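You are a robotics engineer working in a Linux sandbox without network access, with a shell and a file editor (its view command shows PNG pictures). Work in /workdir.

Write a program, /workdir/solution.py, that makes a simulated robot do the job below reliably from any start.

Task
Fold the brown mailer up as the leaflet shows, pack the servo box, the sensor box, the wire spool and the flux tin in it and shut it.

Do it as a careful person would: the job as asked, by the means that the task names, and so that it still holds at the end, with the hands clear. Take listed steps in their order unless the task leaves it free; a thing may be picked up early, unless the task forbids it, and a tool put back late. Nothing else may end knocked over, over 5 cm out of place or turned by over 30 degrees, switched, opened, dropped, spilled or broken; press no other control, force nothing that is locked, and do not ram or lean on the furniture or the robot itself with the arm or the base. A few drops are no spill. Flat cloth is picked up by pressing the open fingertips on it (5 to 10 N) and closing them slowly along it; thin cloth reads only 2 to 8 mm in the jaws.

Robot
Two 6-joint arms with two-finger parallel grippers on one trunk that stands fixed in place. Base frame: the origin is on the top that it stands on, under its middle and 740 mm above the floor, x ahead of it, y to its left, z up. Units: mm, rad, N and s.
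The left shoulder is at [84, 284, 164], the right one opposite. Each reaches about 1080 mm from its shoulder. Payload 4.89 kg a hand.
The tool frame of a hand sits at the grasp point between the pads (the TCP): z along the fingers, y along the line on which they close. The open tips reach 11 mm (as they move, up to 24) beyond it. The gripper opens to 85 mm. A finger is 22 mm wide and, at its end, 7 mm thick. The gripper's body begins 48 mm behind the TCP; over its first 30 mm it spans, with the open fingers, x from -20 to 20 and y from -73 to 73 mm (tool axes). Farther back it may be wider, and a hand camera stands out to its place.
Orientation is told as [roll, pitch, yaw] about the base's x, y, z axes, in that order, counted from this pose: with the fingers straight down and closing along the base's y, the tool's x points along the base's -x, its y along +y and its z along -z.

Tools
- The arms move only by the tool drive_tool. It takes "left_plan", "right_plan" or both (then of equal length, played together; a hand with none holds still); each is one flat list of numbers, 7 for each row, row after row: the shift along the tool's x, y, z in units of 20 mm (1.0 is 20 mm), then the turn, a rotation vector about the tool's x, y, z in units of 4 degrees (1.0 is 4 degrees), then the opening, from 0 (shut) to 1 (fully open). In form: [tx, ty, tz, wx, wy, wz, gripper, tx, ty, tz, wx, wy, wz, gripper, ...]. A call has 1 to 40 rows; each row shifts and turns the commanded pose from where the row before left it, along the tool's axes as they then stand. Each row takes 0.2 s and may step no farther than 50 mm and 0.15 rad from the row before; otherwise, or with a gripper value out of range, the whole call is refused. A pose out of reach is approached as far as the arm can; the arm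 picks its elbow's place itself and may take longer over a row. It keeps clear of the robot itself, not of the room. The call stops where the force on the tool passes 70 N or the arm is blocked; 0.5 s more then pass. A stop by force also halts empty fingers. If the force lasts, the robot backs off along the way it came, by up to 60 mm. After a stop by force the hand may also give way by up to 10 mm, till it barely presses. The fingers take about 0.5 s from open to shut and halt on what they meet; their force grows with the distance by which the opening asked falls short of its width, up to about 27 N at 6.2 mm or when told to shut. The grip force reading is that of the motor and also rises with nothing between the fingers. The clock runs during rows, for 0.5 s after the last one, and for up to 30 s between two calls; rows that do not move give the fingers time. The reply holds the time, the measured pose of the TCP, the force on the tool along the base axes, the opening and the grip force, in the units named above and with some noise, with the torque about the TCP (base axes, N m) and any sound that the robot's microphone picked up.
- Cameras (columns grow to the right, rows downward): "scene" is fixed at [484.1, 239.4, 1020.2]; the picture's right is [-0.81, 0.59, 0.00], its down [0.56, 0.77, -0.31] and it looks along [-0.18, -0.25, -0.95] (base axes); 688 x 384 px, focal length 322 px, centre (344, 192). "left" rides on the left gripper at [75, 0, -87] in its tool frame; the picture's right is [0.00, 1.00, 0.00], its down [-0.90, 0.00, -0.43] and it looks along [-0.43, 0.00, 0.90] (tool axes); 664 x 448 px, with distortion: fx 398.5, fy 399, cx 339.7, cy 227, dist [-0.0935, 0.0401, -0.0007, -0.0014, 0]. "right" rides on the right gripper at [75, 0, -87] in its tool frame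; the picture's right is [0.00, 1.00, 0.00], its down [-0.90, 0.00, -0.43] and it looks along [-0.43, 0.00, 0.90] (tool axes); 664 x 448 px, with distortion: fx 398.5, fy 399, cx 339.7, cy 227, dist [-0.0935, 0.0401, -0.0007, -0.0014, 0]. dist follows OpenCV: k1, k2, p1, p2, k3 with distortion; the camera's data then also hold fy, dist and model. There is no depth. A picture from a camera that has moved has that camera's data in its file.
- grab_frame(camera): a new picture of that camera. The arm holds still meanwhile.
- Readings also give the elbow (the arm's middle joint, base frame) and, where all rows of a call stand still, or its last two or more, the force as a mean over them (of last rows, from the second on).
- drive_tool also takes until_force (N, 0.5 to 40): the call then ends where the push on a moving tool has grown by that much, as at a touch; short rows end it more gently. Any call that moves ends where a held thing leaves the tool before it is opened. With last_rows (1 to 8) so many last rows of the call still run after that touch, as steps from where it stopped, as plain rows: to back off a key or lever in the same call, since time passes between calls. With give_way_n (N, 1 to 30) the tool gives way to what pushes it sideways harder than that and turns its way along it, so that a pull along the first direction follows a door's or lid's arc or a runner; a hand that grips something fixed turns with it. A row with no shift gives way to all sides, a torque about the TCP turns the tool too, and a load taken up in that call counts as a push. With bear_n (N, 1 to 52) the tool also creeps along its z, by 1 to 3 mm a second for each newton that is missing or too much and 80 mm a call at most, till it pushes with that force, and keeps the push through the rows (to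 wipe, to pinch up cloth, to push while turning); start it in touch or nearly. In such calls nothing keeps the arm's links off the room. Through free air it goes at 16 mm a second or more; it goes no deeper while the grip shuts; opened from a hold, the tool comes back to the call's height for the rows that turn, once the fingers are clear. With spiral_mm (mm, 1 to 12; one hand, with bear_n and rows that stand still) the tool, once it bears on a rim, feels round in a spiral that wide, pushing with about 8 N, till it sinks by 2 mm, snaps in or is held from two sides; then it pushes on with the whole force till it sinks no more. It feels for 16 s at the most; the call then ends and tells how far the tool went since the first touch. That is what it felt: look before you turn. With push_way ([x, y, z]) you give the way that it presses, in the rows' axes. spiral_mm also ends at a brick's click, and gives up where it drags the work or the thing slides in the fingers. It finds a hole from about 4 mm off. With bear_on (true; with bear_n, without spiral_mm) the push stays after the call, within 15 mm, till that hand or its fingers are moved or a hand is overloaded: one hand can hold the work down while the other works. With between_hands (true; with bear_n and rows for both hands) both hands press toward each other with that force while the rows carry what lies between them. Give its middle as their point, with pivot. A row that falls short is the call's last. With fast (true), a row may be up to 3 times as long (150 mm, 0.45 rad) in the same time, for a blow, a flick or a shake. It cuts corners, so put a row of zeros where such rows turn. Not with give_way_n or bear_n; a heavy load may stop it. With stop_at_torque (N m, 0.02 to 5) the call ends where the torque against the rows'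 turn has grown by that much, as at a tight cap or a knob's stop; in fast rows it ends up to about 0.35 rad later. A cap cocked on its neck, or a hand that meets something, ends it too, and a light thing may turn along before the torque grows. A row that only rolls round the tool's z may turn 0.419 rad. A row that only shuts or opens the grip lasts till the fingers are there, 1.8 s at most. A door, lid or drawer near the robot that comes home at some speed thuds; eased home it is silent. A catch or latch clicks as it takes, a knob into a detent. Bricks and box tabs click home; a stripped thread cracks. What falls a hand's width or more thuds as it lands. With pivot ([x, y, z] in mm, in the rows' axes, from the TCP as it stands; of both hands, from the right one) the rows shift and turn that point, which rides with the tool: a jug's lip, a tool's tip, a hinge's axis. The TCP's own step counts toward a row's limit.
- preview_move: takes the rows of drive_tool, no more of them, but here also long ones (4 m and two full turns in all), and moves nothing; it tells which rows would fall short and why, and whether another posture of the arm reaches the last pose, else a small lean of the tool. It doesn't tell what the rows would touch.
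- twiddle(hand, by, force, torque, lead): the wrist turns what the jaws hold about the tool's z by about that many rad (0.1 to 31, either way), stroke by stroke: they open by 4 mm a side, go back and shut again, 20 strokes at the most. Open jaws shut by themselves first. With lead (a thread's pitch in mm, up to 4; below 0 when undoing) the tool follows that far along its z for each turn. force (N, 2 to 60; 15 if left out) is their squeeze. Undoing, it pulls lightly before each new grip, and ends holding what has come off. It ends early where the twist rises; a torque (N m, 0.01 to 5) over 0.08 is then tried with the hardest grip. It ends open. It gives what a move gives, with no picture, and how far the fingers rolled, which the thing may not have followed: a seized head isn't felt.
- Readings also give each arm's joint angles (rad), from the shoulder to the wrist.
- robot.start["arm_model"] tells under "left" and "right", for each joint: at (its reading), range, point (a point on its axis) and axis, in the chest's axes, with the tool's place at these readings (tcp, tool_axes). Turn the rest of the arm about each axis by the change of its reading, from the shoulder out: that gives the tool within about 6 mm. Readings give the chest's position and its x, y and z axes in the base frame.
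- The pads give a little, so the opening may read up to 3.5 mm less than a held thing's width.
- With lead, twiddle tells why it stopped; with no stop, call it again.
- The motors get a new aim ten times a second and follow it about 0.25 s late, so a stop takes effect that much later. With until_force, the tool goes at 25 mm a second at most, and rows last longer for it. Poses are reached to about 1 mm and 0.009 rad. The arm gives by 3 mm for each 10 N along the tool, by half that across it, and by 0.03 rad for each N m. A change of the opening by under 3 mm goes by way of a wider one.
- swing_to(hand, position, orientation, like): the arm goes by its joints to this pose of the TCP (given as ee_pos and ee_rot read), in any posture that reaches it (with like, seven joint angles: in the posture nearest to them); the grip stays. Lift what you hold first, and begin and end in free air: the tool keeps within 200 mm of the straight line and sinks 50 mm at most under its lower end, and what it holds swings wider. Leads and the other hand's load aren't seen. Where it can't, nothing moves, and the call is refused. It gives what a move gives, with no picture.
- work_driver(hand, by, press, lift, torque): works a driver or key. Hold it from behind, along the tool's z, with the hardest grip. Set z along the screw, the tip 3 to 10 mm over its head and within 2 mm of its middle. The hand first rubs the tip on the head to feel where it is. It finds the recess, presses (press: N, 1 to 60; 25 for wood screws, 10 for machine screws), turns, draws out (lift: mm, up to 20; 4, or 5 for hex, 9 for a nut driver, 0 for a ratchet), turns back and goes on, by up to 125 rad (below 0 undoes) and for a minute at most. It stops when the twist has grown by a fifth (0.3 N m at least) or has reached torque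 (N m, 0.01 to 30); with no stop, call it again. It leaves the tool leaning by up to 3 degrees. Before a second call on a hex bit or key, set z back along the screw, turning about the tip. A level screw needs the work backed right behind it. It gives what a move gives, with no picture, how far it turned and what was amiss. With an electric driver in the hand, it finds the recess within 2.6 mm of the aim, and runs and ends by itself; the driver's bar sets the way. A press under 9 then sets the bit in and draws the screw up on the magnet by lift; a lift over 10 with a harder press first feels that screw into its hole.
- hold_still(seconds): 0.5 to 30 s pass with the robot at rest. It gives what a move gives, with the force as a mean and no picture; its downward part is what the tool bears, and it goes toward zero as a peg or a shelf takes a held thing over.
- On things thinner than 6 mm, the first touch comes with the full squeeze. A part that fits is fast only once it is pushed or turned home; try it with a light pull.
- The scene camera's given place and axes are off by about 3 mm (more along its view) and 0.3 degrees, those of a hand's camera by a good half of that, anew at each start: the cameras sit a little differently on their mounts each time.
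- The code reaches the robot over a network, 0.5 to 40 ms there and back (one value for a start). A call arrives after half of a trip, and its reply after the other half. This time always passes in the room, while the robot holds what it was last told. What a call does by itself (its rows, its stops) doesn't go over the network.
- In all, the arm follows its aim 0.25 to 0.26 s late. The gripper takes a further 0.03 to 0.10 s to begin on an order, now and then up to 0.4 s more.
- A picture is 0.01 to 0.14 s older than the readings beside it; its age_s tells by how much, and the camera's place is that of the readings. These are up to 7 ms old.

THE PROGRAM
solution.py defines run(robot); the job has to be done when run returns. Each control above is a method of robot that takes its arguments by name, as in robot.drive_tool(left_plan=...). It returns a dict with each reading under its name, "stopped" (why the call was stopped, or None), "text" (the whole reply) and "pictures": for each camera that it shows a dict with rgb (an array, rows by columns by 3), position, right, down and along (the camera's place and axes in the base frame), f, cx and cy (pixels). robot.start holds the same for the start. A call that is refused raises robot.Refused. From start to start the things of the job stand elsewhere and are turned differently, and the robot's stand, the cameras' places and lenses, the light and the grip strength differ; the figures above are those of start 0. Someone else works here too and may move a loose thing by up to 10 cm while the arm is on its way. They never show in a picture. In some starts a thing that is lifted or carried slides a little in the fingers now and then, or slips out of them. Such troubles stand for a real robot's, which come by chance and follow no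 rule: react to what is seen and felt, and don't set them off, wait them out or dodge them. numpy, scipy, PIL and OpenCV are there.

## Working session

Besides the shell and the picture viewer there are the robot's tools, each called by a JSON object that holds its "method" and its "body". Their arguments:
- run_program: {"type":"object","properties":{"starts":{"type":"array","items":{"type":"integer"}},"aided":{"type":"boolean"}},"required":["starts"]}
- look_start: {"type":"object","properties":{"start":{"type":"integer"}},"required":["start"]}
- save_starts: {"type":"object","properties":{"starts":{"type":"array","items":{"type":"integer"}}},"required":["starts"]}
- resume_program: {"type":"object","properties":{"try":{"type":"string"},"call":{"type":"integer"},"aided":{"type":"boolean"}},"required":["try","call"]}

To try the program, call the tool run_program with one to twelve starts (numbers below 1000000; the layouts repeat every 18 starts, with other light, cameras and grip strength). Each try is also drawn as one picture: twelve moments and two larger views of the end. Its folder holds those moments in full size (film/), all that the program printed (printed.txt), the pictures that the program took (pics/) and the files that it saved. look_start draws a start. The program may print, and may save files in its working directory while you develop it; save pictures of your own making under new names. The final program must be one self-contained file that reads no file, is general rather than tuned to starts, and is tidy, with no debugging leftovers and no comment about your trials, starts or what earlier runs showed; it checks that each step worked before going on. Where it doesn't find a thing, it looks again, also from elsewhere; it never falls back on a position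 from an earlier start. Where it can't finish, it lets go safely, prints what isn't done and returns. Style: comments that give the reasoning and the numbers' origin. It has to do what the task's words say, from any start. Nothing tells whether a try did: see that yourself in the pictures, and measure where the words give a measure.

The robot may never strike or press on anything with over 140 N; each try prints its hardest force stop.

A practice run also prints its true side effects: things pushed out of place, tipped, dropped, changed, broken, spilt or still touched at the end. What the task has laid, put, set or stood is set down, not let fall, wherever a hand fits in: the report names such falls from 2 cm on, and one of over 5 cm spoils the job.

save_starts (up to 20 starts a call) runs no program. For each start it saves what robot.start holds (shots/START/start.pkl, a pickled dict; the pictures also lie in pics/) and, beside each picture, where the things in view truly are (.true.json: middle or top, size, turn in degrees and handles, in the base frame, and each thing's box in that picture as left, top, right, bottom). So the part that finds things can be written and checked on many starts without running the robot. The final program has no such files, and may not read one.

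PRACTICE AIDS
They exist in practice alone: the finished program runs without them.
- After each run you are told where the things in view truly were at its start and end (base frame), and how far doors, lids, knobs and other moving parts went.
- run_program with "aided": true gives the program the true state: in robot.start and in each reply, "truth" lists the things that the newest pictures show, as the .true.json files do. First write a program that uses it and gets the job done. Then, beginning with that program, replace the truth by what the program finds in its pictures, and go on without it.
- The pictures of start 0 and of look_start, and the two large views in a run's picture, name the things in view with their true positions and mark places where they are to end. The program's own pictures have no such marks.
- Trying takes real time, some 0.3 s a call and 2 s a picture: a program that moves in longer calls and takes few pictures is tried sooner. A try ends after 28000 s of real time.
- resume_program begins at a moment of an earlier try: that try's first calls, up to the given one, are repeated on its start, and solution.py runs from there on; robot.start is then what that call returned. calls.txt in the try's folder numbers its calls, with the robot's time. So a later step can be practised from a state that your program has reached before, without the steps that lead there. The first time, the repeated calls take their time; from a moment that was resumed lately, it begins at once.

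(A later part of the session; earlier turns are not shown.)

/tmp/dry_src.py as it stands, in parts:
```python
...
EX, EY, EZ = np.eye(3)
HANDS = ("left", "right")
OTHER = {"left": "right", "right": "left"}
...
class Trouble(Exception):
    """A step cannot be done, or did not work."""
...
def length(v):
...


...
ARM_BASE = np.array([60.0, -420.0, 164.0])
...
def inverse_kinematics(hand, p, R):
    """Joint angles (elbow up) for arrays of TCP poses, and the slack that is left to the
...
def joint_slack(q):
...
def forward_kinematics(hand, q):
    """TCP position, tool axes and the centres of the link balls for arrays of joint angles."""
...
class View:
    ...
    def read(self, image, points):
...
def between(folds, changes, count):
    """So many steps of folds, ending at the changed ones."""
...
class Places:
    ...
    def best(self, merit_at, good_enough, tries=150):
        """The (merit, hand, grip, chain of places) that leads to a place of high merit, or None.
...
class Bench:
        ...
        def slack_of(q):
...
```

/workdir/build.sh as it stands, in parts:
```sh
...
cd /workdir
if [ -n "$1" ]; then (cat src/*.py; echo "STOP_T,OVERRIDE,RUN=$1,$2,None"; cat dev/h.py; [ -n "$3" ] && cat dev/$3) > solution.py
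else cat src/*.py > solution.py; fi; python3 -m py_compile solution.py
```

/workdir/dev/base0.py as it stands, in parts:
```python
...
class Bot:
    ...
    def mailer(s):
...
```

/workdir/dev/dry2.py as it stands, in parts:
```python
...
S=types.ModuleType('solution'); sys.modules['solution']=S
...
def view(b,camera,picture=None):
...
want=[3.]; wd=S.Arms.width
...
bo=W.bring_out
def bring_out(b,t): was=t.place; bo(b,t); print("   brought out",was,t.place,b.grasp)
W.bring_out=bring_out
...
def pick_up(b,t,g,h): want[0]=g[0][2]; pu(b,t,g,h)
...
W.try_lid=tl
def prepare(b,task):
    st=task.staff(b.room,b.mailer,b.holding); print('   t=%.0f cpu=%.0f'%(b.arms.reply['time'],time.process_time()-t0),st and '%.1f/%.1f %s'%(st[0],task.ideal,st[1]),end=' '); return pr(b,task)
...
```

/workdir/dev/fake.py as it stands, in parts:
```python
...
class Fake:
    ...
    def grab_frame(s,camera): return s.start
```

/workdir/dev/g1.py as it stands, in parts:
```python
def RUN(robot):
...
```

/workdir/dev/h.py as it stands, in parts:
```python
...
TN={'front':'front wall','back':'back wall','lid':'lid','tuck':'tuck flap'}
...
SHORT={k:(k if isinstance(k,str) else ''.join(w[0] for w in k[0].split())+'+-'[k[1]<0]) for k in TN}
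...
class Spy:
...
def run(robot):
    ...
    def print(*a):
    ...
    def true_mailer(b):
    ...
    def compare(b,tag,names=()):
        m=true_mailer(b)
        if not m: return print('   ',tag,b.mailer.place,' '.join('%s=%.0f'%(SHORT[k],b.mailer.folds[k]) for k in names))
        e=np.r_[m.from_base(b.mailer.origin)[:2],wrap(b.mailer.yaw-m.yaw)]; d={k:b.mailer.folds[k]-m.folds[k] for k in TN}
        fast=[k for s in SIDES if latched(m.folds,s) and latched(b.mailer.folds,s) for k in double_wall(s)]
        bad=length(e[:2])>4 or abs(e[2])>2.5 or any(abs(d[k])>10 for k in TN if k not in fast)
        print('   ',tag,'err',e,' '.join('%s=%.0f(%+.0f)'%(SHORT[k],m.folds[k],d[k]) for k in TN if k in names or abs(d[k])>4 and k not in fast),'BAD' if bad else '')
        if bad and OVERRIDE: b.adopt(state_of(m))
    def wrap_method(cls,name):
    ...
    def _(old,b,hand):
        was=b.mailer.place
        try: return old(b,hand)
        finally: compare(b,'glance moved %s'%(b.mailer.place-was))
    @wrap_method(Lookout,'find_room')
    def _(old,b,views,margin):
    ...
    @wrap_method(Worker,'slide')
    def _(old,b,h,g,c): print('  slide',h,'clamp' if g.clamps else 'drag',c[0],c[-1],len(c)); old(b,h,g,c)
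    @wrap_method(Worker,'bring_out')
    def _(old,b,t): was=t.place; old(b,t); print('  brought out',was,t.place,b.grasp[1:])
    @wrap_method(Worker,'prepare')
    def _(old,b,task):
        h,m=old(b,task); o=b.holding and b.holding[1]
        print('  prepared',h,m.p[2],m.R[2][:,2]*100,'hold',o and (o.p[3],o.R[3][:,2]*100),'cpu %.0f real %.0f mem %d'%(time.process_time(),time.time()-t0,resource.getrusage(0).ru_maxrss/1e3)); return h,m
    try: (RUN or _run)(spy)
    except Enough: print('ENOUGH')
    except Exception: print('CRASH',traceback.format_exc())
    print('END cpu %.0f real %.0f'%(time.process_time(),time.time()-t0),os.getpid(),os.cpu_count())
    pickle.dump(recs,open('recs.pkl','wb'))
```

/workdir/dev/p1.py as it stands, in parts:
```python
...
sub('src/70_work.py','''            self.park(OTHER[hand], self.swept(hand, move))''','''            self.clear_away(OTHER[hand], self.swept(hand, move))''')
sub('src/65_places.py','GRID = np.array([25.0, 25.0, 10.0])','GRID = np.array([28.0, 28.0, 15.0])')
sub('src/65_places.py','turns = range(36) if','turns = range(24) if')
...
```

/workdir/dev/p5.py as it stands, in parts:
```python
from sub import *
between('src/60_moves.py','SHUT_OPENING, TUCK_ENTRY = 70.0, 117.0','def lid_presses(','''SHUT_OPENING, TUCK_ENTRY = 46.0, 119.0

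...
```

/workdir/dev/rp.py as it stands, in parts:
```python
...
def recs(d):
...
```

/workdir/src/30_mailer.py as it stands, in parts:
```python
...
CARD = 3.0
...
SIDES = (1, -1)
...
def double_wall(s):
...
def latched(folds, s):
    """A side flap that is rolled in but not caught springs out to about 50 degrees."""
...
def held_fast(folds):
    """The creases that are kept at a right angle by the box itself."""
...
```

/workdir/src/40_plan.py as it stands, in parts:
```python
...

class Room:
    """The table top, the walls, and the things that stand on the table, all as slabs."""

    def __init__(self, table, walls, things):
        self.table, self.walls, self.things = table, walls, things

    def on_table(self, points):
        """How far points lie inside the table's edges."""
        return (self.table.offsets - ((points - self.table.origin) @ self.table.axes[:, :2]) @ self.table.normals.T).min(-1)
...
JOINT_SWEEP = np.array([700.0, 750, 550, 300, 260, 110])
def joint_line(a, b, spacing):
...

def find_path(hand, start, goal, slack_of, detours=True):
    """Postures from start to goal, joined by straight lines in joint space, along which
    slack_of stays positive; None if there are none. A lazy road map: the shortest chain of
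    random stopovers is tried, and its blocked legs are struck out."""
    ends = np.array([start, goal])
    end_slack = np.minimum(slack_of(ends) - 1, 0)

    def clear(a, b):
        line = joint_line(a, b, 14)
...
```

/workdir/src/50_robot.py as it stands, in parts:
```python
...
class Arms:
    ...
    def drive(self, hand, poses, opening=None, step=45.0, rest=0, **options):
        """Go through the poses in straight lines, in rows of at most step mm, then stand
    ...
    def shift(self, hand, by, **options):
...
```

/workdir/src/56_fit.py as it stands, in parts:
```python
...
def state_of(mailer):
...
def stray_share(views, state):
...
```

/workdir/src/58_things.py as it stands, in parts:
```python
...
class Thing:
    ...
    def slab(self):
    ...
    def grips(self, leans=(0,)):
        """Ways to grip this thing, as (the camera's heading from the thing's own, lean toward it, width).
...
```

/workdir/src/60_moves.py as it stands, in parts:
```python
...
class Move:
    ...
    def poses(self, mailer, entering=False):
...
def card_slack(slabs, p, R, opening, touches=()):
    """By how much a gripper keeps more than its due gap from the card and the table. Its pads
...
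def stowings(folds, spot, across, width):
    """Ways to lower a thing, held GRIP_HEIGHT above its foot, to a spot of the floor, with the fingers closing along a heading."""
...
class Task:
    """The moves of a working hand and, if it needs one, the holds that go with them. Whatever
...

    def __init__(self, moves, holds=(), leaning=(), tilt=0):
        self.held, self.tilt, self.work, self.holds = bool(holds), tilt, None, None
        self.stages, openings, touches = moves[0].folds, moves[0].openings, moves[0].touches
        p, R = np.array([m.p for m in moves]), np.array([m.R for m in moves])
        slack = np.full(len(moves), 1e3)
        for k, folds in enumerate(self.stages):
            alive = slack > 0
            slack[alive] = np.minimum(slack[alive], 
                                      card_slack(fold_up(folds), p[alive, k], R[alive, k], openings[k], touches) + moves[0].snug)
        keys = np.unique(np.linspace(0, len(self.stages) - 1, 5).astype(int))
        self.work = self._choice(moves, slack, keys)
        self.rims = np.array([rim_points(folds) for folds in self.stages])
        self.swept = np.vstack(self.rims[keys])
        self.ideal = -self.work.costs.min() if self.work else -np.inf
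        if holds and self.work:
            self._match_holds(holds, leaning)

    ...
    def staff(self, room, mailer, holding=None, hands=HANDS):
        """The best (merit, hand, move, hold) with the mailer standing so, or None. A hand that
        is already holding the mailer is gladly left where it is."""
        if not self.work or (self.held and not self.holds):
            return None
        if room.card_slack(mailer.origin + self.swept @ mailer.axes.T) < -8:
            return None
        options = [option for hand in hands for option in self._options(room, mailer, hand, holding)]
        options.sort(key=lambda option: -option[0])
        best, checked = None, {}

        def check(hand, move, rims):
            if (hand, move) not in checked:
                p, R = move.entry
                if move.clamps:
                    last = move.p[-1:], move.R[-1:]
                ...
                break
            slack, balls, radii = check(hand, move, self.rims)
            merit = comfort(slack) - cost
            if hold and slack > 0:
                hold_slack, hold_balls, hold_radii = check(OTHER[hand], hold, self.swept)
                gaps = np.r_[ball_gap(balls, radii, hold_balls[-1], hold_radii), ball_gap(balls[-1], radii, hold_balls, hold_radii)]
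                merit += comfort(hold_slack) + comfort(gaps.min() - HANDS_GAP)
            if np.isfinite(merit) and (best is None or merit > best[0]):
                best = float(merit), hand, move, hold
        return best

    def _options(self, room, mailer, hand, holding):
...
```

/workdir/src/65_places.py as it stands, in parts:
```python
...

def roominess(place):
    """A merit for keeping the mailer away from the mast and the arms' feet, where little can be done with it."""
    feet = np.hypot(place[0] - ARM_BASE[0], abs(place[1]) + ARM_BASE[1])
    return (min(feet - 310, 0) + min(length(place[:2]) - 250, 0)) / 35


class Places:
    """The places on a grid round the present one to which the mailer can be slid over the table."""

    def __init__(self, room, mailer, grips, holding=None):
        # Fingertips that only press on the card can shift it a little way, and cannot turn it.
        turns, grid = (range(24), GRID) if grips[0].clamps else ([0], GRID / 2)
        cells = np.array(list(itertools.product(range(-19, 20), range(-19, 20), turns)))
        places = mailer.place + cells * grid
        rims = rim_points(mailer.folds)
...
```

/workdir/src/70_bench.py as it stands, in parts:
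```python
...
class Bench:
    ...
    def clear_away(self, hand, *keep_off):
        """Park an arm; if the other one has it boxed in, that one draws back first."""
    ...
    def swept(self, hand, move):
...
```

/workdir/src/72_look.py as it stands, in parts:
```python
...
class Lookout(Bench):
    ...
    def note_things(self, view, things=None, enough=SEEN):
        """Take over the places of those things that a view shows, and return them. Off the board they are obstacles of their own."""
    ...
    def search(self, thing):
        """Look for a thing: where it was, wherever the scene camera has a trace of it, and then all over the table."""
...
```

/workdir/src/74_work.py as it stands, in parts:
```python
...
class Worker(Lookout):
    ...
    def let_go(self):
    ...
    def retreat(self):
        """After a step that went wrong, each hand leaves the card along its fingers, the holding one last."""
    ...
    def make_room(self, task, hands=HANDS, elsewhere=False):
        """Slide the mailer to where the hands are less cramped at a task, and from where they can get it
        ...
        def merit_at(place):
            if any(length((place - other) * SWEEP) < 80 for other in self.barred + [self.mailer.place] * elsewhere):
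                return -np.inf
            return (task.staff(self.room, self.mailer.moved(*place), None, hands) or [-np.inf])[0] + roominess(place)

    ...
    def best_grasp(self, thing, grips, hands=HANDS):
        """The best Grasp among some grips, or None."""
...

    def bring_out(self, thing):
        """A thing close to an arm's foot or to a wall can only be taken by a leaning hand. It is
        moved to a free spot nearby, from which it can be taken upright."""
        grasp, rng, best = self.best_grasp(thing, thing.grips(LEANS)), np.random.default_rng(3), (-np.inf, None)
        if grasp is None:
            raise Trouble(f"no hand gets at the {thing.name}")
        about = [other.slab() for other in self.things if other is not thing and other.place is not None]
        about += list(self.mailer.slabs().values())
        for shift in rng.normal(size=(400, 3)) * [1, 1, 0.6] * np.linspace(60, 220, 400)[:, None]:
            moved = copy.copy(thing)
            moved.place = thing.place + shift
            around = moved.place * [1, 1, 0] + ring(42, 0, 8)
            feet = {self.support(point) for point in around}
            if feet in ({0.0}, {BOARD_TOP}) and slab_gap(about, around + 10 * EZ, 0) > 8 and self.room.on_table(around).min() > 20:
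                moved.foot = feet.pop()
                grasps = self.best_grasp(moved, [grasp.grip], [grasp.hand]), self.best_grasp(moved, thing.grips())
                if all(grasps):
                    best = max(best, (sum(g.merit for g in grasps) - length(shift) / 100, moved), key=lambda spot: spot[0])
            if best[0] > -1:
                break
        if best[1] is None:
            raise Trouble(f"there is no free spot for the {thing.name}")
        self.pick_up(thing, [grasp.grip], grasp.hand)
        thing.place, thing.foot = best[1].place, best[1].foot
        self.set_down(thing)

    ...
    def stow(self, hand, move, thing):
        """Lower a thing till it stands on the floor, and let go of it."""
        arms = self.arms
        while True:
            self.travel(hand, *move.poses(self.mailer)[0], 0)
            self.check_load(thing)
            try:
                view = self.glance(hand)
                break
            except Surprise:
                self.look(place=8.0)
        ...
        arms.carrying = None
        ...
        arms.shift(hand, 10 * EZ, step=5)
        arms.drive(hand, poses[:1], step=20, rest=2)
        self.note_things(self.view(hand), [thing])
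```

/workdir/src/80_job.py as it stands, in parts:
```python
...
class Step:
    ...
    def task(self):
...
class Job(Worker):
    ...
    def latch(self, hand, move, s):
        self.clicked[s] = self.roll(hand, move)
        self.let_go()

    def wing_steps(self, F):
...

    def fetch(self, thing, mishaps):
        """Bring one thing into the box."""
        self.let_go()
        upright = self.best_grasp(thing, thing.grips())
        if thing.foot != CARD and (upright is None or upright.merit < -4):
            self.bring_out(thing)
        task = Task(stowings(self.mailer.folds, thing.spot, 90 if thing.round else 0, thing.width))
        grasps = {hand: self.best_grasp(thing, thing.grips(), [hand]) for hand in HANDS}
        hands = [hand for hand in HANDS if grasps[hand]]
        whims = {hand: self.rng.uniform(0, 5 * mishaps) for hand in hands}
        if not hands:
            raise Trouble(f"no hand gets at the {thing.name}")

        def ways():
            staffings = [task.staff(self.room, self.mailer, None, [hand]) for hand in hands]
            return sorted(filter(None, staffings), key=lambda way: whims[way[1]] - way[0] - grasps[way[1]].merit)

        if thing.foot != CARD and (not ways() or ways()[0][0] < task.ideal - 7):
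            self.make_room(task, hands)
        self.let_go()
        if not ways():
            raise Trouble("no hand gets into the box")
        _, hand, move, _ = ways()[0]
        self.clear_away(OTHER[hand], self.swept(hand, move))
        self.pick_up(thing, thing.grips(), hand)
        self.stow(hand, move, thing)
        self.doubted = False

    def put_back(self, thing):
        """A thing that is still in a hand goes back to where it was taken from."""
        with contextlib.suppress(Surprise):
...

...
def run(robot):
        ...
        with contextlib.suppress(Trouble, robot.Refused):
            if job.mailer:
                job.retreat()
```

```bash
cd /workdir && python3 - <<'EOF'
from dev.sub import *
f='src/40_plan.py'
between(f,'def find_path(hand, start, goal, slack_of, detours=True):',None,'''class Route:
    """The search for postures from start to goal, joined by straight lines in joint space, along which slack_of stays positive."""

    def __init__(self, hand, start, goal, slack_of):
        self.hand, self.ends, self.slack_of = hand, np.array([start, goal]), slack_of
        self.end_slack, self.rng = np.minimum(slack_of(self.ends) - 1, 0), np.random.default_rng(0)

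    def free(self, q):
        """An end that is in a tight spot may be left or entered as long as it gets no tighter."""
        near = length((q[..., None, :] - self.ends) * JOINT_SWEEP) < 150
        return self.slack_of(q) >= (near * self.end_slack).min(-1)

    def clear(self, a, b):
        line = joint_line(a, b, 14)
        return self.free(line[::6]).all() and self.free(line).all()

    def near_postures(self, count, spread):
        """Random postures above and beside the straight way."""
        rng, (start, goal) = self.rng, self.ends
        p, R, _ = forward_kinematics(self.hand, start + rng.uniform(-0.3, 1.3, (count, 1)).clip(0, 1) * (goal - start))
        p = p + rng.normal(size=(count, 3)) * 60 * spread + EZ * rng.uniform(0, 200, (count, 1))
        R = Rotation.from_rotvec(rng.normal(size=(count, 3)) * 0.15 * spread).as_matrix() @ R
        q, reach = inverse_kinematics(self.hand, p, R)
        return q[reach > 0]

    def far_postures(self, count):
        """Random postures of any stretch, with the hand more or less downward."""
        low, high = self.ends.min(0) - [0.7, 0, 0, 0, 0, 1.5], self.ends.max(0) + [0.7, 0, 0, 0, 0, 1.5]
        low[1:5], high[1:5] = [-1.3, 0.5, -1.0, 0.7], [0.9, 2.7, 1.0, 2.45]
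        q = self.rng.uniform(low, high, (count, 6))
        q[:, 3] += q[:, 1] + q[:, 2]
        return q[joint_slack(q) > 0]

    def by_stopovers(self):
        """A lazy road map: the shortest chain of stopovers is tried, and its blocked legs are struck out."""
        q = self.near_postures(120, 1.0)
        nodes, tried = np.vstack([self.ends, q[self.slack_of(q) > 5]]), set()
        cost = length((nodes[:, None] - nodes) * JOINT_SWEEP) + 60
        for _ in range(120):
            before = dijkstra(cost, indices=1, return_predecessors=True)[1]
            if before[0] < 0:
                break
            chain = [0]
            while chain[-1] != 1:
                chain.append(before[chain[-1]])
            for i, j in zip(chain, chain[1:]):
                if (i, j) not in tried and not self.clear(nodes[i], nodes[j]):
                    cost[i, j] = cost[j, i] = 0
                    break
                tried.add((i, j))
            else:
                return list(nodes[chain])
        return None

    def by_trees(self):
        """A tree of paths grows from each end toward random postures, till the two can be joined."""
        def nearest(tree, q):
            distances = length((q[:, None] - np.array([path[-1] for path in tree])) * JOINT_SWEEP)
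            return [tree[i] for i in distances.argmin(1)], distances.min(1)

        trees = [[end] for end in self.ends[:1]], [[end] for end in self.ends[1:]]
        for side in (0, 1) * 25:
            aims = np.vstack([self.near_postures(20, 2.0), self.far_postures(25)])
            paths, distances = nearest(trees[side], aims)
            tips = np.array([path[-1] for path in paths])
            lines = tips[:, None] + np.arange(1, 21)[:, None] * ((aims - tips) * 14 / distances[:, None])[:, None]
            steps = np.cumprod(self.free(lines), axis=1).sum(1)
            grown = [path + [line[count - 2]] for path, line, count in zip(paths, lines, steps) if count > 3]
            trees[side].extend(grown)
            others, distances = nearest(trees[1 - side], np.array([path[-1] for path in grown]).reshape(-1, 6))
            for i in np.argsort(distances)[:8]:
                if self.clear(grown[i][-1], others[i][-1]):
                    return self.straightened((grown[i] + others[i][::-1])[::1 - 2 * side])
        return None

    def straightened(self, path):
        if len(path) < 3:
            return path
        last = next((k for k in range(len(path) - 1, 1, -1) if self.clear(path[0], path[k])), 1)
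        return path[:1] + self.straightened(path[last:])


def find_path(hand, start, goal, slack_of, detours=True):
    route = Route(hand, start, goal, slack_of)
    if route.clear(start, goal):
        return [start, goal]
    return (route.by_stopovers() or route.by_trees()) if detours else None
''')
s=open('/workdir/dev/dry2.py').read()
s=s.replace("def prepare(b,task):","""bt=S.Route.by_trees
def by_trees(r):
    t=time.process_time(); p=bt(r); print('      trees',r.hand,r.ends*57.3 if not p else '',r.end_slack,p and len(p),'%.1fs'%(time.process_time()-t)); return p
S.Route.by_trees=by_trees
def prepare(b,task):""")
open('/workdir/dev/dry2.py','w').write(s)
EOF
cat > dev/dry.sh <<'EOF'
#!/bin/sh
cd /workdir; cat src/*.py > /tmp/dry_src.py
for k in "$@"; do echo $k; done | xargs -P2 -I{} sh -c 'OMP_NUM_THREADS=1 OPENBLAS_NUM_THREADS=1 timeout 400 python3 dev/dry2.py {} > /tmp/dry_{}.txt 2>&1'
for k in "$@"; do echo "== $k: slides $(grep -c slide /tmp/dry_$k.txt) troubles $(grep -c '(the\|(no' /tmp/dry_$k.txt) trees $(grep -c trees /tmp/dry_$k.txt) $(grep -h 'Not fin\|Error' /tmp/dry_$k.txt) $(tail -1 /tmp/dry_$k.txt)"; done
EOF
chmod +x dev/dry.sh; dev/dry.sh 1 8 10 14; cut -c1-140 /tmp/dry_1.txt | head -60
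```

```text
== 1: slides 8 troubles 0 trees 5  END t=1008 cpu=49 pics=86
== 8: slides 12 troubles 0 trees 8  END t=1103 cpu=55 pics=89
== 10: slides 7 troubles 0 trees 5  END t=972 cpu=41 pics=82
== 14: slides 12 troubles 0 trees 6  END t=1087 cpu=55 pics=88
      trees right  [0. 0.] 4 0.3s
   slide left drag [  32. -217.  -38.] [-234.   49.  -38.] 23
   t=78 cpu=7 -2.4/-0.0 right start the front wall
   t=97 cpu=8 -2.9/-1.1 right fold the front wall
   slide left clamp [   4. -161.  -38.] [-108. -189.    7.] 5
   t=147 cpu=10 -1.4/-1.4 left       trees left  [0. 0.] 5 0.4s
start the tuck flap
   slide left clamp [-108. -189.    7.] [-136. -189.   52.] 4
      trees left  [0. 0.] 6 0.5s
   t=202 cpu=16 -2.2/-0.0 right raise the back wall
   t=242 cpu=17 -1.8/-0.4 right fold the back wall
   slide right clamp [-136. -189.   52.] [-136. -189.  352.] 6
   t=309 cpu=22 -3.2/-1.5 left fold the right back ear
   t=348 cpu=23 -2.7/-1.5 right fold the left back ear
   t=388 cpu=24 0.1/-1.8 right fold the left front ear
   slide left clamp [-136. -189.   -8.] [ 200. -105.  322.] 15
   t=425 cpu=27 -1.8/-1.8 right       trees right  [0. 0.] 4 0.5s
fold the right front ear
   t=474 cpu=28 2.0/-0.5 right raise the right side
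   t=499 cpu=29 -4.7/-4.4 right roll the right side in
   slide left clamp [ 200. -105.  -38.] [ 200. -161.   -8.] 3
   t=587 cpu=33 -1.5/0.0 right       trees right  [0. 0.] 5 0.3s
raise the left side
   t=632 cpu=34 -3.9/-3.4 right roll the left side in
pack the servo box
   t=707 cpu=35
pack the sensor box
   brought out [ 297. -478.  121.] [ 334.4 -472.1  146.9] Grasp(merit=np.float64(-0.22811646484606785), hand='right', grip=(-90, 15, 50), op
   t=750 cpu=35
pack the wire spool
   t=772 cpu=35
pack the flux tin
   t=795 cpu=35
   t=795 cpu=36 -2.4/0.0 right fold the right wing
   slide left clamp [ 200. -161.   -8.] [ 256. -245.  247.] 8
   t=850 cpu=42 -0.6/0.0 left fold the left wing
   slide left clamp [ 256. -245. -113.] [228. -77. 142.] 8
   t=906 cpu=48 -3.0/-2.1 right bend the tuck flap
   t=946 cpu=48 -8.5/-3.4 right tuck the lid in
   t=997 cpu=49 0.0/-0.0 left see that the lid stays down
The mailer is folded, packed and shut.
END t=1008 cpu=49 pics=86
```

```bash
cd /workdir && python3 - <<'EOF'
from dev.sub import *
f='src/74_work.py'
sub(f,'''        arms.drive(hand, poses[:1], step=20, rest=2)
        self.note_things(self.view(hand), [thing])
''','''        arms.drive(hand, poses[:1], step=20, rest=2)
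        if not self.note_things(self.view(hand), [thing]):
            with contextlib.suppress(Trouble):  # it was felt to stand on the floor, so it is there unless it shows elsewhere
                self.search(thing)
''')
sub(f,'''None, hands) or [-np.inf])[0] + roominess(place)''','''None, hands) or [-np.inf])[0] + roominess(self.room, place)''')
sub(f,'''    def bring_out(self, thing):''','''    def unload(self):
        """Set a carried thing down on whatever lies under it."""
        arms, hand = self.arms, self.arms.carrying
        if hand:
            arms.shift(hand, -EZ * (arms.aim[hand][0][2] - 15), step=5, until_force=3)
            arms.carrying = None
            arms.drive(hand, [], self.grasp.opening, rest=3)
            arms.shift(hand, 80 * EZ, step=15)

    def bring_out(self, thing):''')
f='src/65_places.py'
between(f,'def roominess(place):','class Places:','''def roominess(room, place):
    """A merit for keeping the mailer away from the table's edges, and from the mast and the arms' feet, where little can be done with it."""
    feet = np.hypot(place[0] - ARM_BASE[0], abs(place[1]) + ARM_BASE[1])
    return np.minimum([feet - 310, length(place[:2]) - 250, 2 * (room.on_table(place * [1, 1, 0]) - 150)], 0).sum() / 35


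''')
f='src/80_job.py'
sub(f,'''            if job.mailer:
                job.retreat()''','''            if job.mailer:
                job.unload()
                job.retreat()
''')
f='dev/h.py'
sub(f,'''        try: return old(b,hand)
        finally: compare(b,'glance moved %s'%(b.mailer.place-was))
''','''        prior=state_of(b.mailer)
        try: return old(b,hand)
        finally:
            m=true_mailer(b); recs.append(('glance',dict(view=[r for k,r in recs if k=='view'][-1],prior=prior,truth=m and state_of(m))))
            compare(b,'glance %s moved %s'%(last_match[0],b.mailer.place-was))
    global borne_out
    last_match=['']; old_borne=borne_out
    def borne_out(views,fit,match): last_match[0]='m%.2f s%.2f'%(fit.match,stray_share(views,fit.state)); return old_borne(views,fit,match)
''')
sub(f,"fast=[k for s in SIDES if latched(m.folds,s) and latched(b.mailer.folds,s) for k in double_wall(s)]","fast=[k for k in held_fast(m.folds) if k in held_fast(b.mailer.folds)]")
sub(f,"    try: (RUN or _run)(spy)","""    @wrap_method(Job,'stand_clear')
    def _(old,b):
        old(b); spy.grab_frame(camera='scene'); print('FINAL',' '.join('%s=%d'%(SHORT[k],spy.T['brown mailer '+n]['now']) for k,n in TN.items() if 'brown mailer '+n in spy.T))
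    try: (RUN or _run)(spy)""")
EOF
dev/dry.sh 1 8 10 14 15 31 11 16
```

```text
== 1: slides 7 troubles 10 trees 54 Not finished: the flux tin does not get to its place. END t=810 cpu=265 pics=90
== 8: slides 7 troubles 10 trees 26 Not finished: the servo box does not get to its place. END t=721 cpu=135 pics=78
== 10: slides 8 troubles 0 trees 3  END t=980 cpu=48 pics=82
== 14: slides 8 troubles 10 trees 22 Not finished: the servo box does not get to its place. END t=663 cpu=129 pics=74
== 15: slides 10 troubles 0 trees 5  END t=1021 cpu=56 pics=82
== 31: slides 10 troubles 4 trees 3  END t=963 cpu=47 pics=87
== 11: slides 8 troubles 0 trees 4  END t=991 cpu=48 pics=89
== 16: slides 9 troubles 0 trees 6  END t=1064 cpu=59 pics=90
```

```bash
cd /workdir; for k in 1 8 14; do echo == $k; grep -A9 "pack the" /tmp/dry_$k.txt | cut -c1-170 | awk '!s[$0]++' | head -16; grep slide /tmp/dry_$k.txt | tail -2; done; grep -B2 -A2 "(the" /tmp/dry_31.txt | cut -c1-150 | head -20
```

```text
== 1
pack the servo box
   brought out [ 443. -481.  131.] [ 464.6 -327.2  138.3] Grasp(merit=np.float64(-1.3126790432793403), hand='left', grip=(0, 30, np.float64(36.0)), opening=np.float64(56.
   t=692 cpu=34
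pack the sensor box
   brought out [ 297. -478.  121.] [ 293.5 -351.3   69.4] Grasp(merit=np.float64(-0.48786475427355613), hand='left', grip=(0, 15, np.float64(34.0)), opening=np.float64(54
   t=741 cpu=36
pack the wire spool
   brought out [ 389. -409.  127.] [ 331.7 -310.9   64.2] Grasp(merit=np.float64(0.012341030990690616), hand='left', grip=(340, 15, 38), opening=58)
   t=782 cpu=37
pack the flux tin
      trees right [[ 96.2 -32.1 112.4  80.3  90.   -0.8]
 [-48.9 -21.9 139.4 117.5  90.    4.1]] [ 0.  -8.6] None 3.6s
 [-48.9 -21.9 139.4 117.5  90.    4.1]] [ 0.  -8.6] None 3.4s
(the right arm has no free way)
      trees right [[ 73.4  -8.1 101.3  75.4 107.9  46.2]
 [-70.1 -26.1 110.6  74.6  78.6  48.9]] [0. 0.] None 3.9s
   slide left clamp [-220.   35. -173.] [-248.   35.   52.] 10
   slide right clamp [-248.   35.   52.] [ 172. -133.  187.] 16
== 8
pack the servo box
      trees right [[   9.7    1.6   87.7   65.7   98.4 -108.6]
 [ -93.2   -9.2  140.5  103.9   52.8 -130.6]] [0. 0.] None 3.2s
 [ -93.2   -9.2  140.5  103.9   52.8 -130.6]] [0. 0.] None 3.1s
(the right arm has no free way)
      trees right [[ -5.    2.9 101.   87.3 121.3 119.7]
 [-93.2  -9.2 140.5 103.9  52.8  49.4]] [0. 0.] None 3.7s
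 [-93.2  -9.2 140.5 103.9  52.8  49.4]] [0. 0.] None 3.4s
   slide left clamp [ 363. -223.  -40.] [ 363. -223.  -25.] 2
   slide left clamp [ 363. -223.  -25.] [ 363. -279.  140.] 14
== 14
pack the servo box
      trees right [[ 62.4 -21.5 140.2 110.8  96.1 -37.2]
 [-54.5 -18.4 142.7 135.7  80.1 -40.6]] [0. 0.] None 3.7s
 [-54.5 -18.4 142.7 135.7  80.1 -40.6]] [0. 0.] None 3.4s
(the right arm has no free way)
 [-54.5 -18.4 142.7 135.7  80.1 -40.6]] [0. 0.] None 3.5s
   slide left clamp [-196.  117.   55.] [-280.   33.   70.] 4
   slide right clamp [-280.   33.   70.] [ 168. -135.  190.] 17
   t=456 cpu=26 -5.3/-0.5 left raise the left side
   slide left clamp [-92. 168.  20.] [-260.   28.   35.] 8
(the left arm has no free way)
   slide left clamp [-92. 168.  20.] [-260.    0.   80.] 7
(the left arm has no free way)
   slide left clamp [-92. 168.  20.] [-288.   84.  365.] 8
(the left arm has no free way)
   slide left clamp [-92. 168.  20.] [ 356. -308.  185.] 26
   t=535 cpu=38 -0.1/-4.4 right roll the left side in
```

```bash
cd /workdir && python3 - <<'EOF'
from dev.sub import *
f='src/60_moves.py'
sub(f,'''        if room.card_slack(mailer.origin + self.swept @ mailer.axes.T) < -8:
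            return None
''','''        rims = mailer.origin + self.swept @ mailer.axes.T
        if room.card_slack(rims) < -8:
            return None
''')
sub(f,'''                best = float(merit), hand, move, hold
        return best
''','''                best = float(merit), hand, move, hold
        return best and (best[0] - 8 * shoulder_block(rims), *best[1:])
''')
f='src/40_plan.py'
sub(f,'''class Room:''','''def shoulder_block(points):
    """From 0 to 1: how far some points stand in the circle that a shoulder sweeps (216 mm wide of its axis,
    100 mm above the table). An arm cannot turn past them."""
    high = points[points[:, 2] > 85]
    nearest = np.hypot(high[:, 0] - ARM_BASE[0], np.abs(high[:, 1]) + ARM_BASE[1]).min(initial=np.inf)
    return np.clip((240 - nearest) / 15, 0, 1)


class Room:''')
f='src/80_job.py'
between(f,'''        self.let_go()
        upright = self.best_grasp(thing, thing.grips())''','''        grasps = {hand: self.best_grasp''','''        task = Task(stowings(self.mailer.folds, thing.spot, 90 if thing.round else 0, thing.width))
        if thing.foot != CARD and (mishaps % 3 == 2 or (task.staff(self.room, self.mailer) or [-np.inf])[0] < task.ideal - 7):
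            self.make_room(task, elsewhere=mishaps % 3 == 2)
        self.let_go()
        upright = self.best_grasp(thing, thing.grips())
        if thing.foot != CARD and (upright is None or upright.merit < -4):
            self.bring_out(thing)
''')
EOF
dev/dry.sh 1 8 10 14 15 31 11 16
```

```text
== 1: slides 20 troubles 10 trees 6 Not finished: the sensor box does not get to its place. END t=907 cpu=62 pics=93
== 8: slides 20 troubles 10 trees 8 Not finished: the wire spool does not get to its place. END t=999 cpu=69 pics=101
== 10: slides 8 troubles 0 trees 5  END t=989 cpu=43 pics=81
== 14: slides 11 troubles 0 trees 3  END t=953 cpu=60 pics=82
== 15: slides 8 troubles 0 trees 7  END t=998 cpu=51 pics=81
== 31: slides 9 troubles 0 trees 2  END t=933 cpu=50 pics=81
== 11: slides 6 troubles 0 trees 1  END t=924 cpu=43 pics=86
== 16: slides 8 troubles 0 trees 2  END t=1000 cpu=53 pics=89
```

```bash
cd /workdir; for k in 1 8; do echo == $k; grep -B6 -A40 "pack the servo" /tmp/dry_$k.txt | cut -c1-130 | head -36; done
```

```text
== 1
   t=444 cpu=26 -0.9/-0.5 right raise the left side
   t=468 cpu=27 -7.5/-4.4 right roll the left side in
   slide left clamp [-248.   35.   52.] [-220.   91.  367.] 4
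   t=540 cpu=31 -2.8/0.0 left raise the right side
   slide right clamp [-220.   91.    7.] [-220.  -21.  277.] 8
   t=586 cpu=33 -4.3/-3.4 right roll the right side in
pack the servo box
   slide left clamp [-220.  -21.  -83.] [-192.  119.  112.] 12
   slide left clamp [-192.  119.  112.] [-192.  -49.  442.] 7
      trees right  [0. 0.] 4 0.4s
      trees right  [0. 0.] 3 0.4s
   t=707 cpu=39
pack the sensor box
      trees left  [0. 0.] 4 0.5s
   brought out [ 297. -478.  121.] [ 277.4 -352.7   95.5] Grasp(merit=np.float64(-1.210147622788091), hand='left', grip=(0, 15, np
   slide right clamp [-192.  -49.   82.] [ 200. -189.  337.] 17
(the fingers missed the card)
   slide right clamp [-192.  -49.   82.] [ 340. -217.  322.] 22
(the fingers missed the card)
   slide right clamp [-192.  -49.   82.] [200. -77. 292.] 17
(the fingers missed the card)
   slide right clamp [-192.  -49.   82.] [-248.   63.  412.] 5
(the fingers missed the card)
   slide right clamp [-192.  -49.   82.] [-248.   63.  352.] 7
(the fingers missed the card)
   slide right clamp [-192.  -49.   82.] [ 256. -217.  367.] 19
(the fingers missed the card)
   slide right clamp [-192.  -49.   82.] [-192.   63.   97.] 5
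(the fingers missed the card)
   slide right clamp [-192.  -49.   82.] [200. -77. 142.] 15
(the fingers missed the card)
   slide right clamp [-192.  -49.   82.] [ 284. -189.  247.] 18
(the fingers missed the card)
   slide right clamp [-192.  -49.   82.] [ 200. -105.  337.] 17
(the fingers missed the card)
Not finished: the sensor box does not get to its place.
== 8
   t=474 cpu=31 0.4/-2.1 right fold the left back ear
   t=500 cpu=32 2.0/-0.5 right raise the left side
   t=529 cpu=33 -7.9/-4.4 right roll the left side in
   slide left clamp [-253.   57.   50.] [-253.   29.  215.] 12
   t=604 cpu=35 0.0/0.0 right raise the right side
   t=639 cpu=36 -7.5/-3.4 right roll the right side in
pack the servo box
   slide left clamp [-253.   29. -145.] [-225.   85. -145.] 3
   slide left clamp [-225.   85. -145.] [-85. 225. 140.] 6
      trees right  [0. 0.] 5 0.4s
   t=772 cpu=42
pack the sensor box
   t=805 cpu=42
pack the wire spool
   slide left clamp [-85. 225. 140.] [-169.  141.  140.] 5
      trees right  [-0.9  0. ] 6 0.4s
      trees right  [0. 0.] 4 0.4s
   brought out [ 479. -589.   24.] [ 473.4 -561.2   41.8] Grasp(merit=np.float64(-2.5707086589597026), hand='right', grip=(80, 15,
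   slide left clamp [-169.  141.  140.] [-225.  -27.  470.] 7
(the fingers missed the card)
   slide left clamp [-169.  141.  140.] [-253.  -27.  155.] 7
(the fingers missed the card)
   slide left clamp [-169.  141.  140.] [-141.  169.  485.] 2
(the fingers missed the card)
   slide left clamp [-169.  141.  140.] [-309.   29.  395.] 9
(the fingers missed the card)
   slide left clamp [-169.  141.  140.] [-113.  225.  185.] 6
(the fingers missed the card)
   slide left clamp [-169.  141.  140.] [-253.   57.  215.] 6
(the fingers missed the card)
   slide left clamp [-169.  141.  140.] [-169.  -27.  440.] 7
(the fingers missed the card)
   slide left clamp [-169.  141.  140.] [-141.  -83.  470.] 9
(the fingers missed the card)
   slide left clamp [-169.  141.  140.] [-225.   85.  170.] 3
(the fingers missed the card)
```

```bash
cd /workdir && python3 - <<'EOF'
from dev.sub import *
f='src/60_moves.py'
sub(f,'''    def __init__(self, moves, holds=(), leaning=(), tilt=0):
        self.held, self.tilt, self.work, self.holds = bool(holds), tilt, None, None
''','''    def __init__(self, moves, holds=(), leaning=(), tilt=0, fetch_from=None):
        self.held, self.tilt, self.fetch_from, self.work, self.holds = bool(holds), tilt, fetch_from, None, None
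''')
sub(f,'''        return best and (best[0] - 8 * shoulder_block(rims), *best[1:])
''','''        haul = 0 if self.fetch_from is None else max(length(mailer.origin - self.fetch_from) - 450, 0)
        return best and (best[0] - 8 * shoulder_block(rims) - haul / 30, *best[1:])
''')
f='src/80_job.py'
between(f,'''    def fetch(self, thing, mishaps):''','''    def put_back(''','''    def fetch(self, thing, mishaps):
        """Bring one thing into the box, or to its spot if it is in there already."""
        task = Task(stowings(self.mailer.folds, thing.spot, 90 if thing.round else 0, thing.width), fetch_from=thing.slab().origin)

        def ways():
            """(merit, hand, move) for each hand that can both take the thing and stow it."""
            pairs = [(task.staff(self.room, self.mailer, None, [hand]), self.best_grasp(thing, thing.grips(), [hand])) for hand in HANDS]
            return [(staffing[0] + grasp.merit, *staffing[1:3]) for staffing, grasp in pairs if staffing and grasp]

        def draw_near(elsewhere):
            hands = [hand for hand in HANDS if self.best_grasp(thing, thing.grips(), [hand])] or HANDS
            if elsewhere or (task.staff(self.room, self.mailer, None, hands) or [-np.inf])[0] < task.ideal - 7:
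                self.make_room(task, hands, elsewhere)
            self.let_go()

        self.let_go()
        if thing.foot != CARD:
            draw_near(mishaps % 3 == 2)
            if (self.best_grasp(thing, thing.grips()) or [-np.inf])[0] < -4:
                self.bring_out(thing)
                draw_near(False)
        if not ways():
            raise Trouble(f"no hand can take the {thing.name} into the box")
        _, hand, move = max(ways(), key=lambda way: way[0] + self.rng.uniform(0, 5 * mishaps))
        self.clear_away(OTHER[hand], self.swept(hand, move))
        self.pick_up(thing, thing.grips(), hand)
        self.stow(hand, move, thing)
        self.doubted = False

''')
s=open('/workdir/dev/dry2.py').read()
s=s.replace("def bring_out(b,t): was=t.place; bo(b,t);","def bring_out(b,t): was=t.place; bo(b,t); want[0]=3.;")
open('/workdir/dev/dry2.py','w').write(s)
EOF
dev/dry.sh 1 8 10 14 15 31 11 16 0 2 3 5 6 7 9 12 17
```

```text
== 1: slides 11 troubles 0 trees 4  END t=1011 cpu=55 pics=87
== 8: slides 11 troubles 0 trees 7  END t=1070 cpu=61 pics=90
== 10: slides 7 troubles 0 trees 6  END t=970 cpu=45 pics=80
== 14: slides 11 troubles 0 trees 3  END t=953 cpu=59 pics=82
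== 15: slides 8 troubles 0 trees 7  END t=998 cpu=49 pics=81
== 31: slides 9 troubles 0 trees 3  END t=953 cpu=42 pics=81
== 11: slides 6 troubles 0 trees 1  END t=924 cpu=37 pics=86
== 16: slides 8 troubles 0 trees 2  END t=1000 cpu=48 pics=89
== 0: slides 5 troubles 0 trees 1  END t=943 cpu=36 pics=80
== 2: slides 6 troubles 3 trees 1  END t=956 cpu=51 pics=89
== 3: slides 7 troubles 13 trees 19 Not finished: the flux tin does not get to its place. END t=834 cpu=124 pics=93
== 5: slides 4 troubles 0 trees 4  END t=873 cpu=43 pics=76
== 6: slides 6 troubles 0 trees 6  END t=925 cpu=57 pics=83
== 7: slides 7 troubles 3 trees 2  END t=1032 cpu=54 pics=90
== 9: slides 3 troubles 0 trees 0  END t=873 cpu=34 pics=80
== 12: slides 6 troubles 0 trees 1  END t=896 cpu=53 pics=78
== 17: slides 7 troubles 0 trees 5  END t=929 cpu=71 pics=80
```

```bash
cd /workdir; ls; wc -c src/*; cat build.sh; cat dev/dry.sh; tail -30 /tmp/dry_3.txt
```

```text
__pycache__
build.sh
dev
geo.py
lg.sh
pics
runs
shots
solution.py
src
start0
tab.py
tri.py
  1543 src/10_math.py
  7251 src/20_arm.py
  6486 src/30_mailer.py
  8976 src/40_plan.py
  5586 src/50_robot.py
  5092 src/52_view.py
  7201 src/54_room.py
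 14871 src/56_fit.py
  6515 src/58_things.py
 35837 src/60_moves.py
  4661 src/65_places.py
  4514 src/70_bench.py
 13255 src/72_look.py
 20913 src/74_work.py
 12147 src/80_job.py
154848 total
#!/bin/sh
# build.sh            -> final single file
# build.sh STOP_T OVERRIDE [extra.py] -> with the logging harness
cd /workdir
if [ -n "$1" ]; then (cat src/*.py; echo "STOP_T,OVERRIDE,RUN=$1,$2,None"; cat dev/h.py; [ -n "$3" ] && cat dev/$3) > solution.py
else cat src/*.py > solution.py; fi; python3 -m py_compile solution.py
#!/bin/sh
cd /workdir; cat src/*.py > /tmp/dry_src.py
for k in "$@"; do echo $k; done | xargs -P2 -I{} sh -c 'OMP_NUM_THREADS=1 OPENBLAS_NUM_THREADS=1 timeout 400 python3 dev/dry2.py {} > /tmp/dry_{}.txt 2>&1'
for k in "$@"; do echo "== $k: slides $(grep -c slide /tmp/dry_$k.txt) troubles $(grep -c '(the\|(no' /tmp/dry_$k.txt) trees $(grep -c trees /tmp/dry_$k.txt) $(grep -h 'Not fin\|Error' /tmp/dry_$k.txt) $(tail -1 /tmp/dry_$k.txt)"; done
 [ 67.9  36.6  72.5 109.1  90.  -24.1]] [0. 0.] None 3.9s
(the right arm has no free way)
      trees right [[ 11.6 -16.3 110.   85.2  66.4 -20.2]
 [ 67.9  36.6  72.5 109.1  90.  -24.1]] [0. 0.] None 4.6s
      trees right [[ 11.6 -16.3 110.   85.2  66.4 -20.2]
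 [ 67.9  36.6  72.5 109.1  90.  -24.1]] [0. 0.] None 4.2s
(the right arm has no free way)
   slide left clamp [274. -29. -60.] [274. -57. 255.] 4
(the fingers missed the card)
      trees right [[ 11.6 -16.3 110.   85.2  66.4 -20.2]
 [ 67.9  36.6  72.5 109.1  90.  -24.1]] [0. 0.] None 4.1s
      trees right [[ 11.6 -16.3 110.   85.2  66.4 -20.2]
 [ 67.9  36.6  72.5 109.1  90.  -24.1]] [0. 0.] None 3.5s
(the right arm has no free way)
      trees right [[ 11.6 -16.3 110.   85.2  66.4 -20.2]
 [ 67.9  36.6  72.5 109.1  90.  -24.1]] [0. 0.] None 4.1s
      trees right [[ 11.6 -16.3 110.   85.2  66.4 -20.2]
 [ 67.9  36.6  72.5 109.1  90.  -24.1]] [0. 0.] None 3.4s
(the right arm has no free way)
   slide left clamp [274. -29. -60.] [ 246. -113.  -60.] 4
(the fingers missed the card)
      trees right [[ 11.6 -16.3 110.   85.2  66.4 -20.2]
 [ 67.9  36.6  72.5 109.1  90.  -24.1]] [0. 0.] None 3.6s
      trees right [[ 11.6 -16.3 110.   85.2  66.4 -20.2]
 [ 67.9  36.6  72.5 109.1  90.  -24.1]] [0. 0.] None 3.4s
(the right arm has no free way)
Not finished: the flux tin does not get to its place.
Not packed: flux tin
The mailer is not known to be shut.
END t=834 cpu=124 pics=93
```

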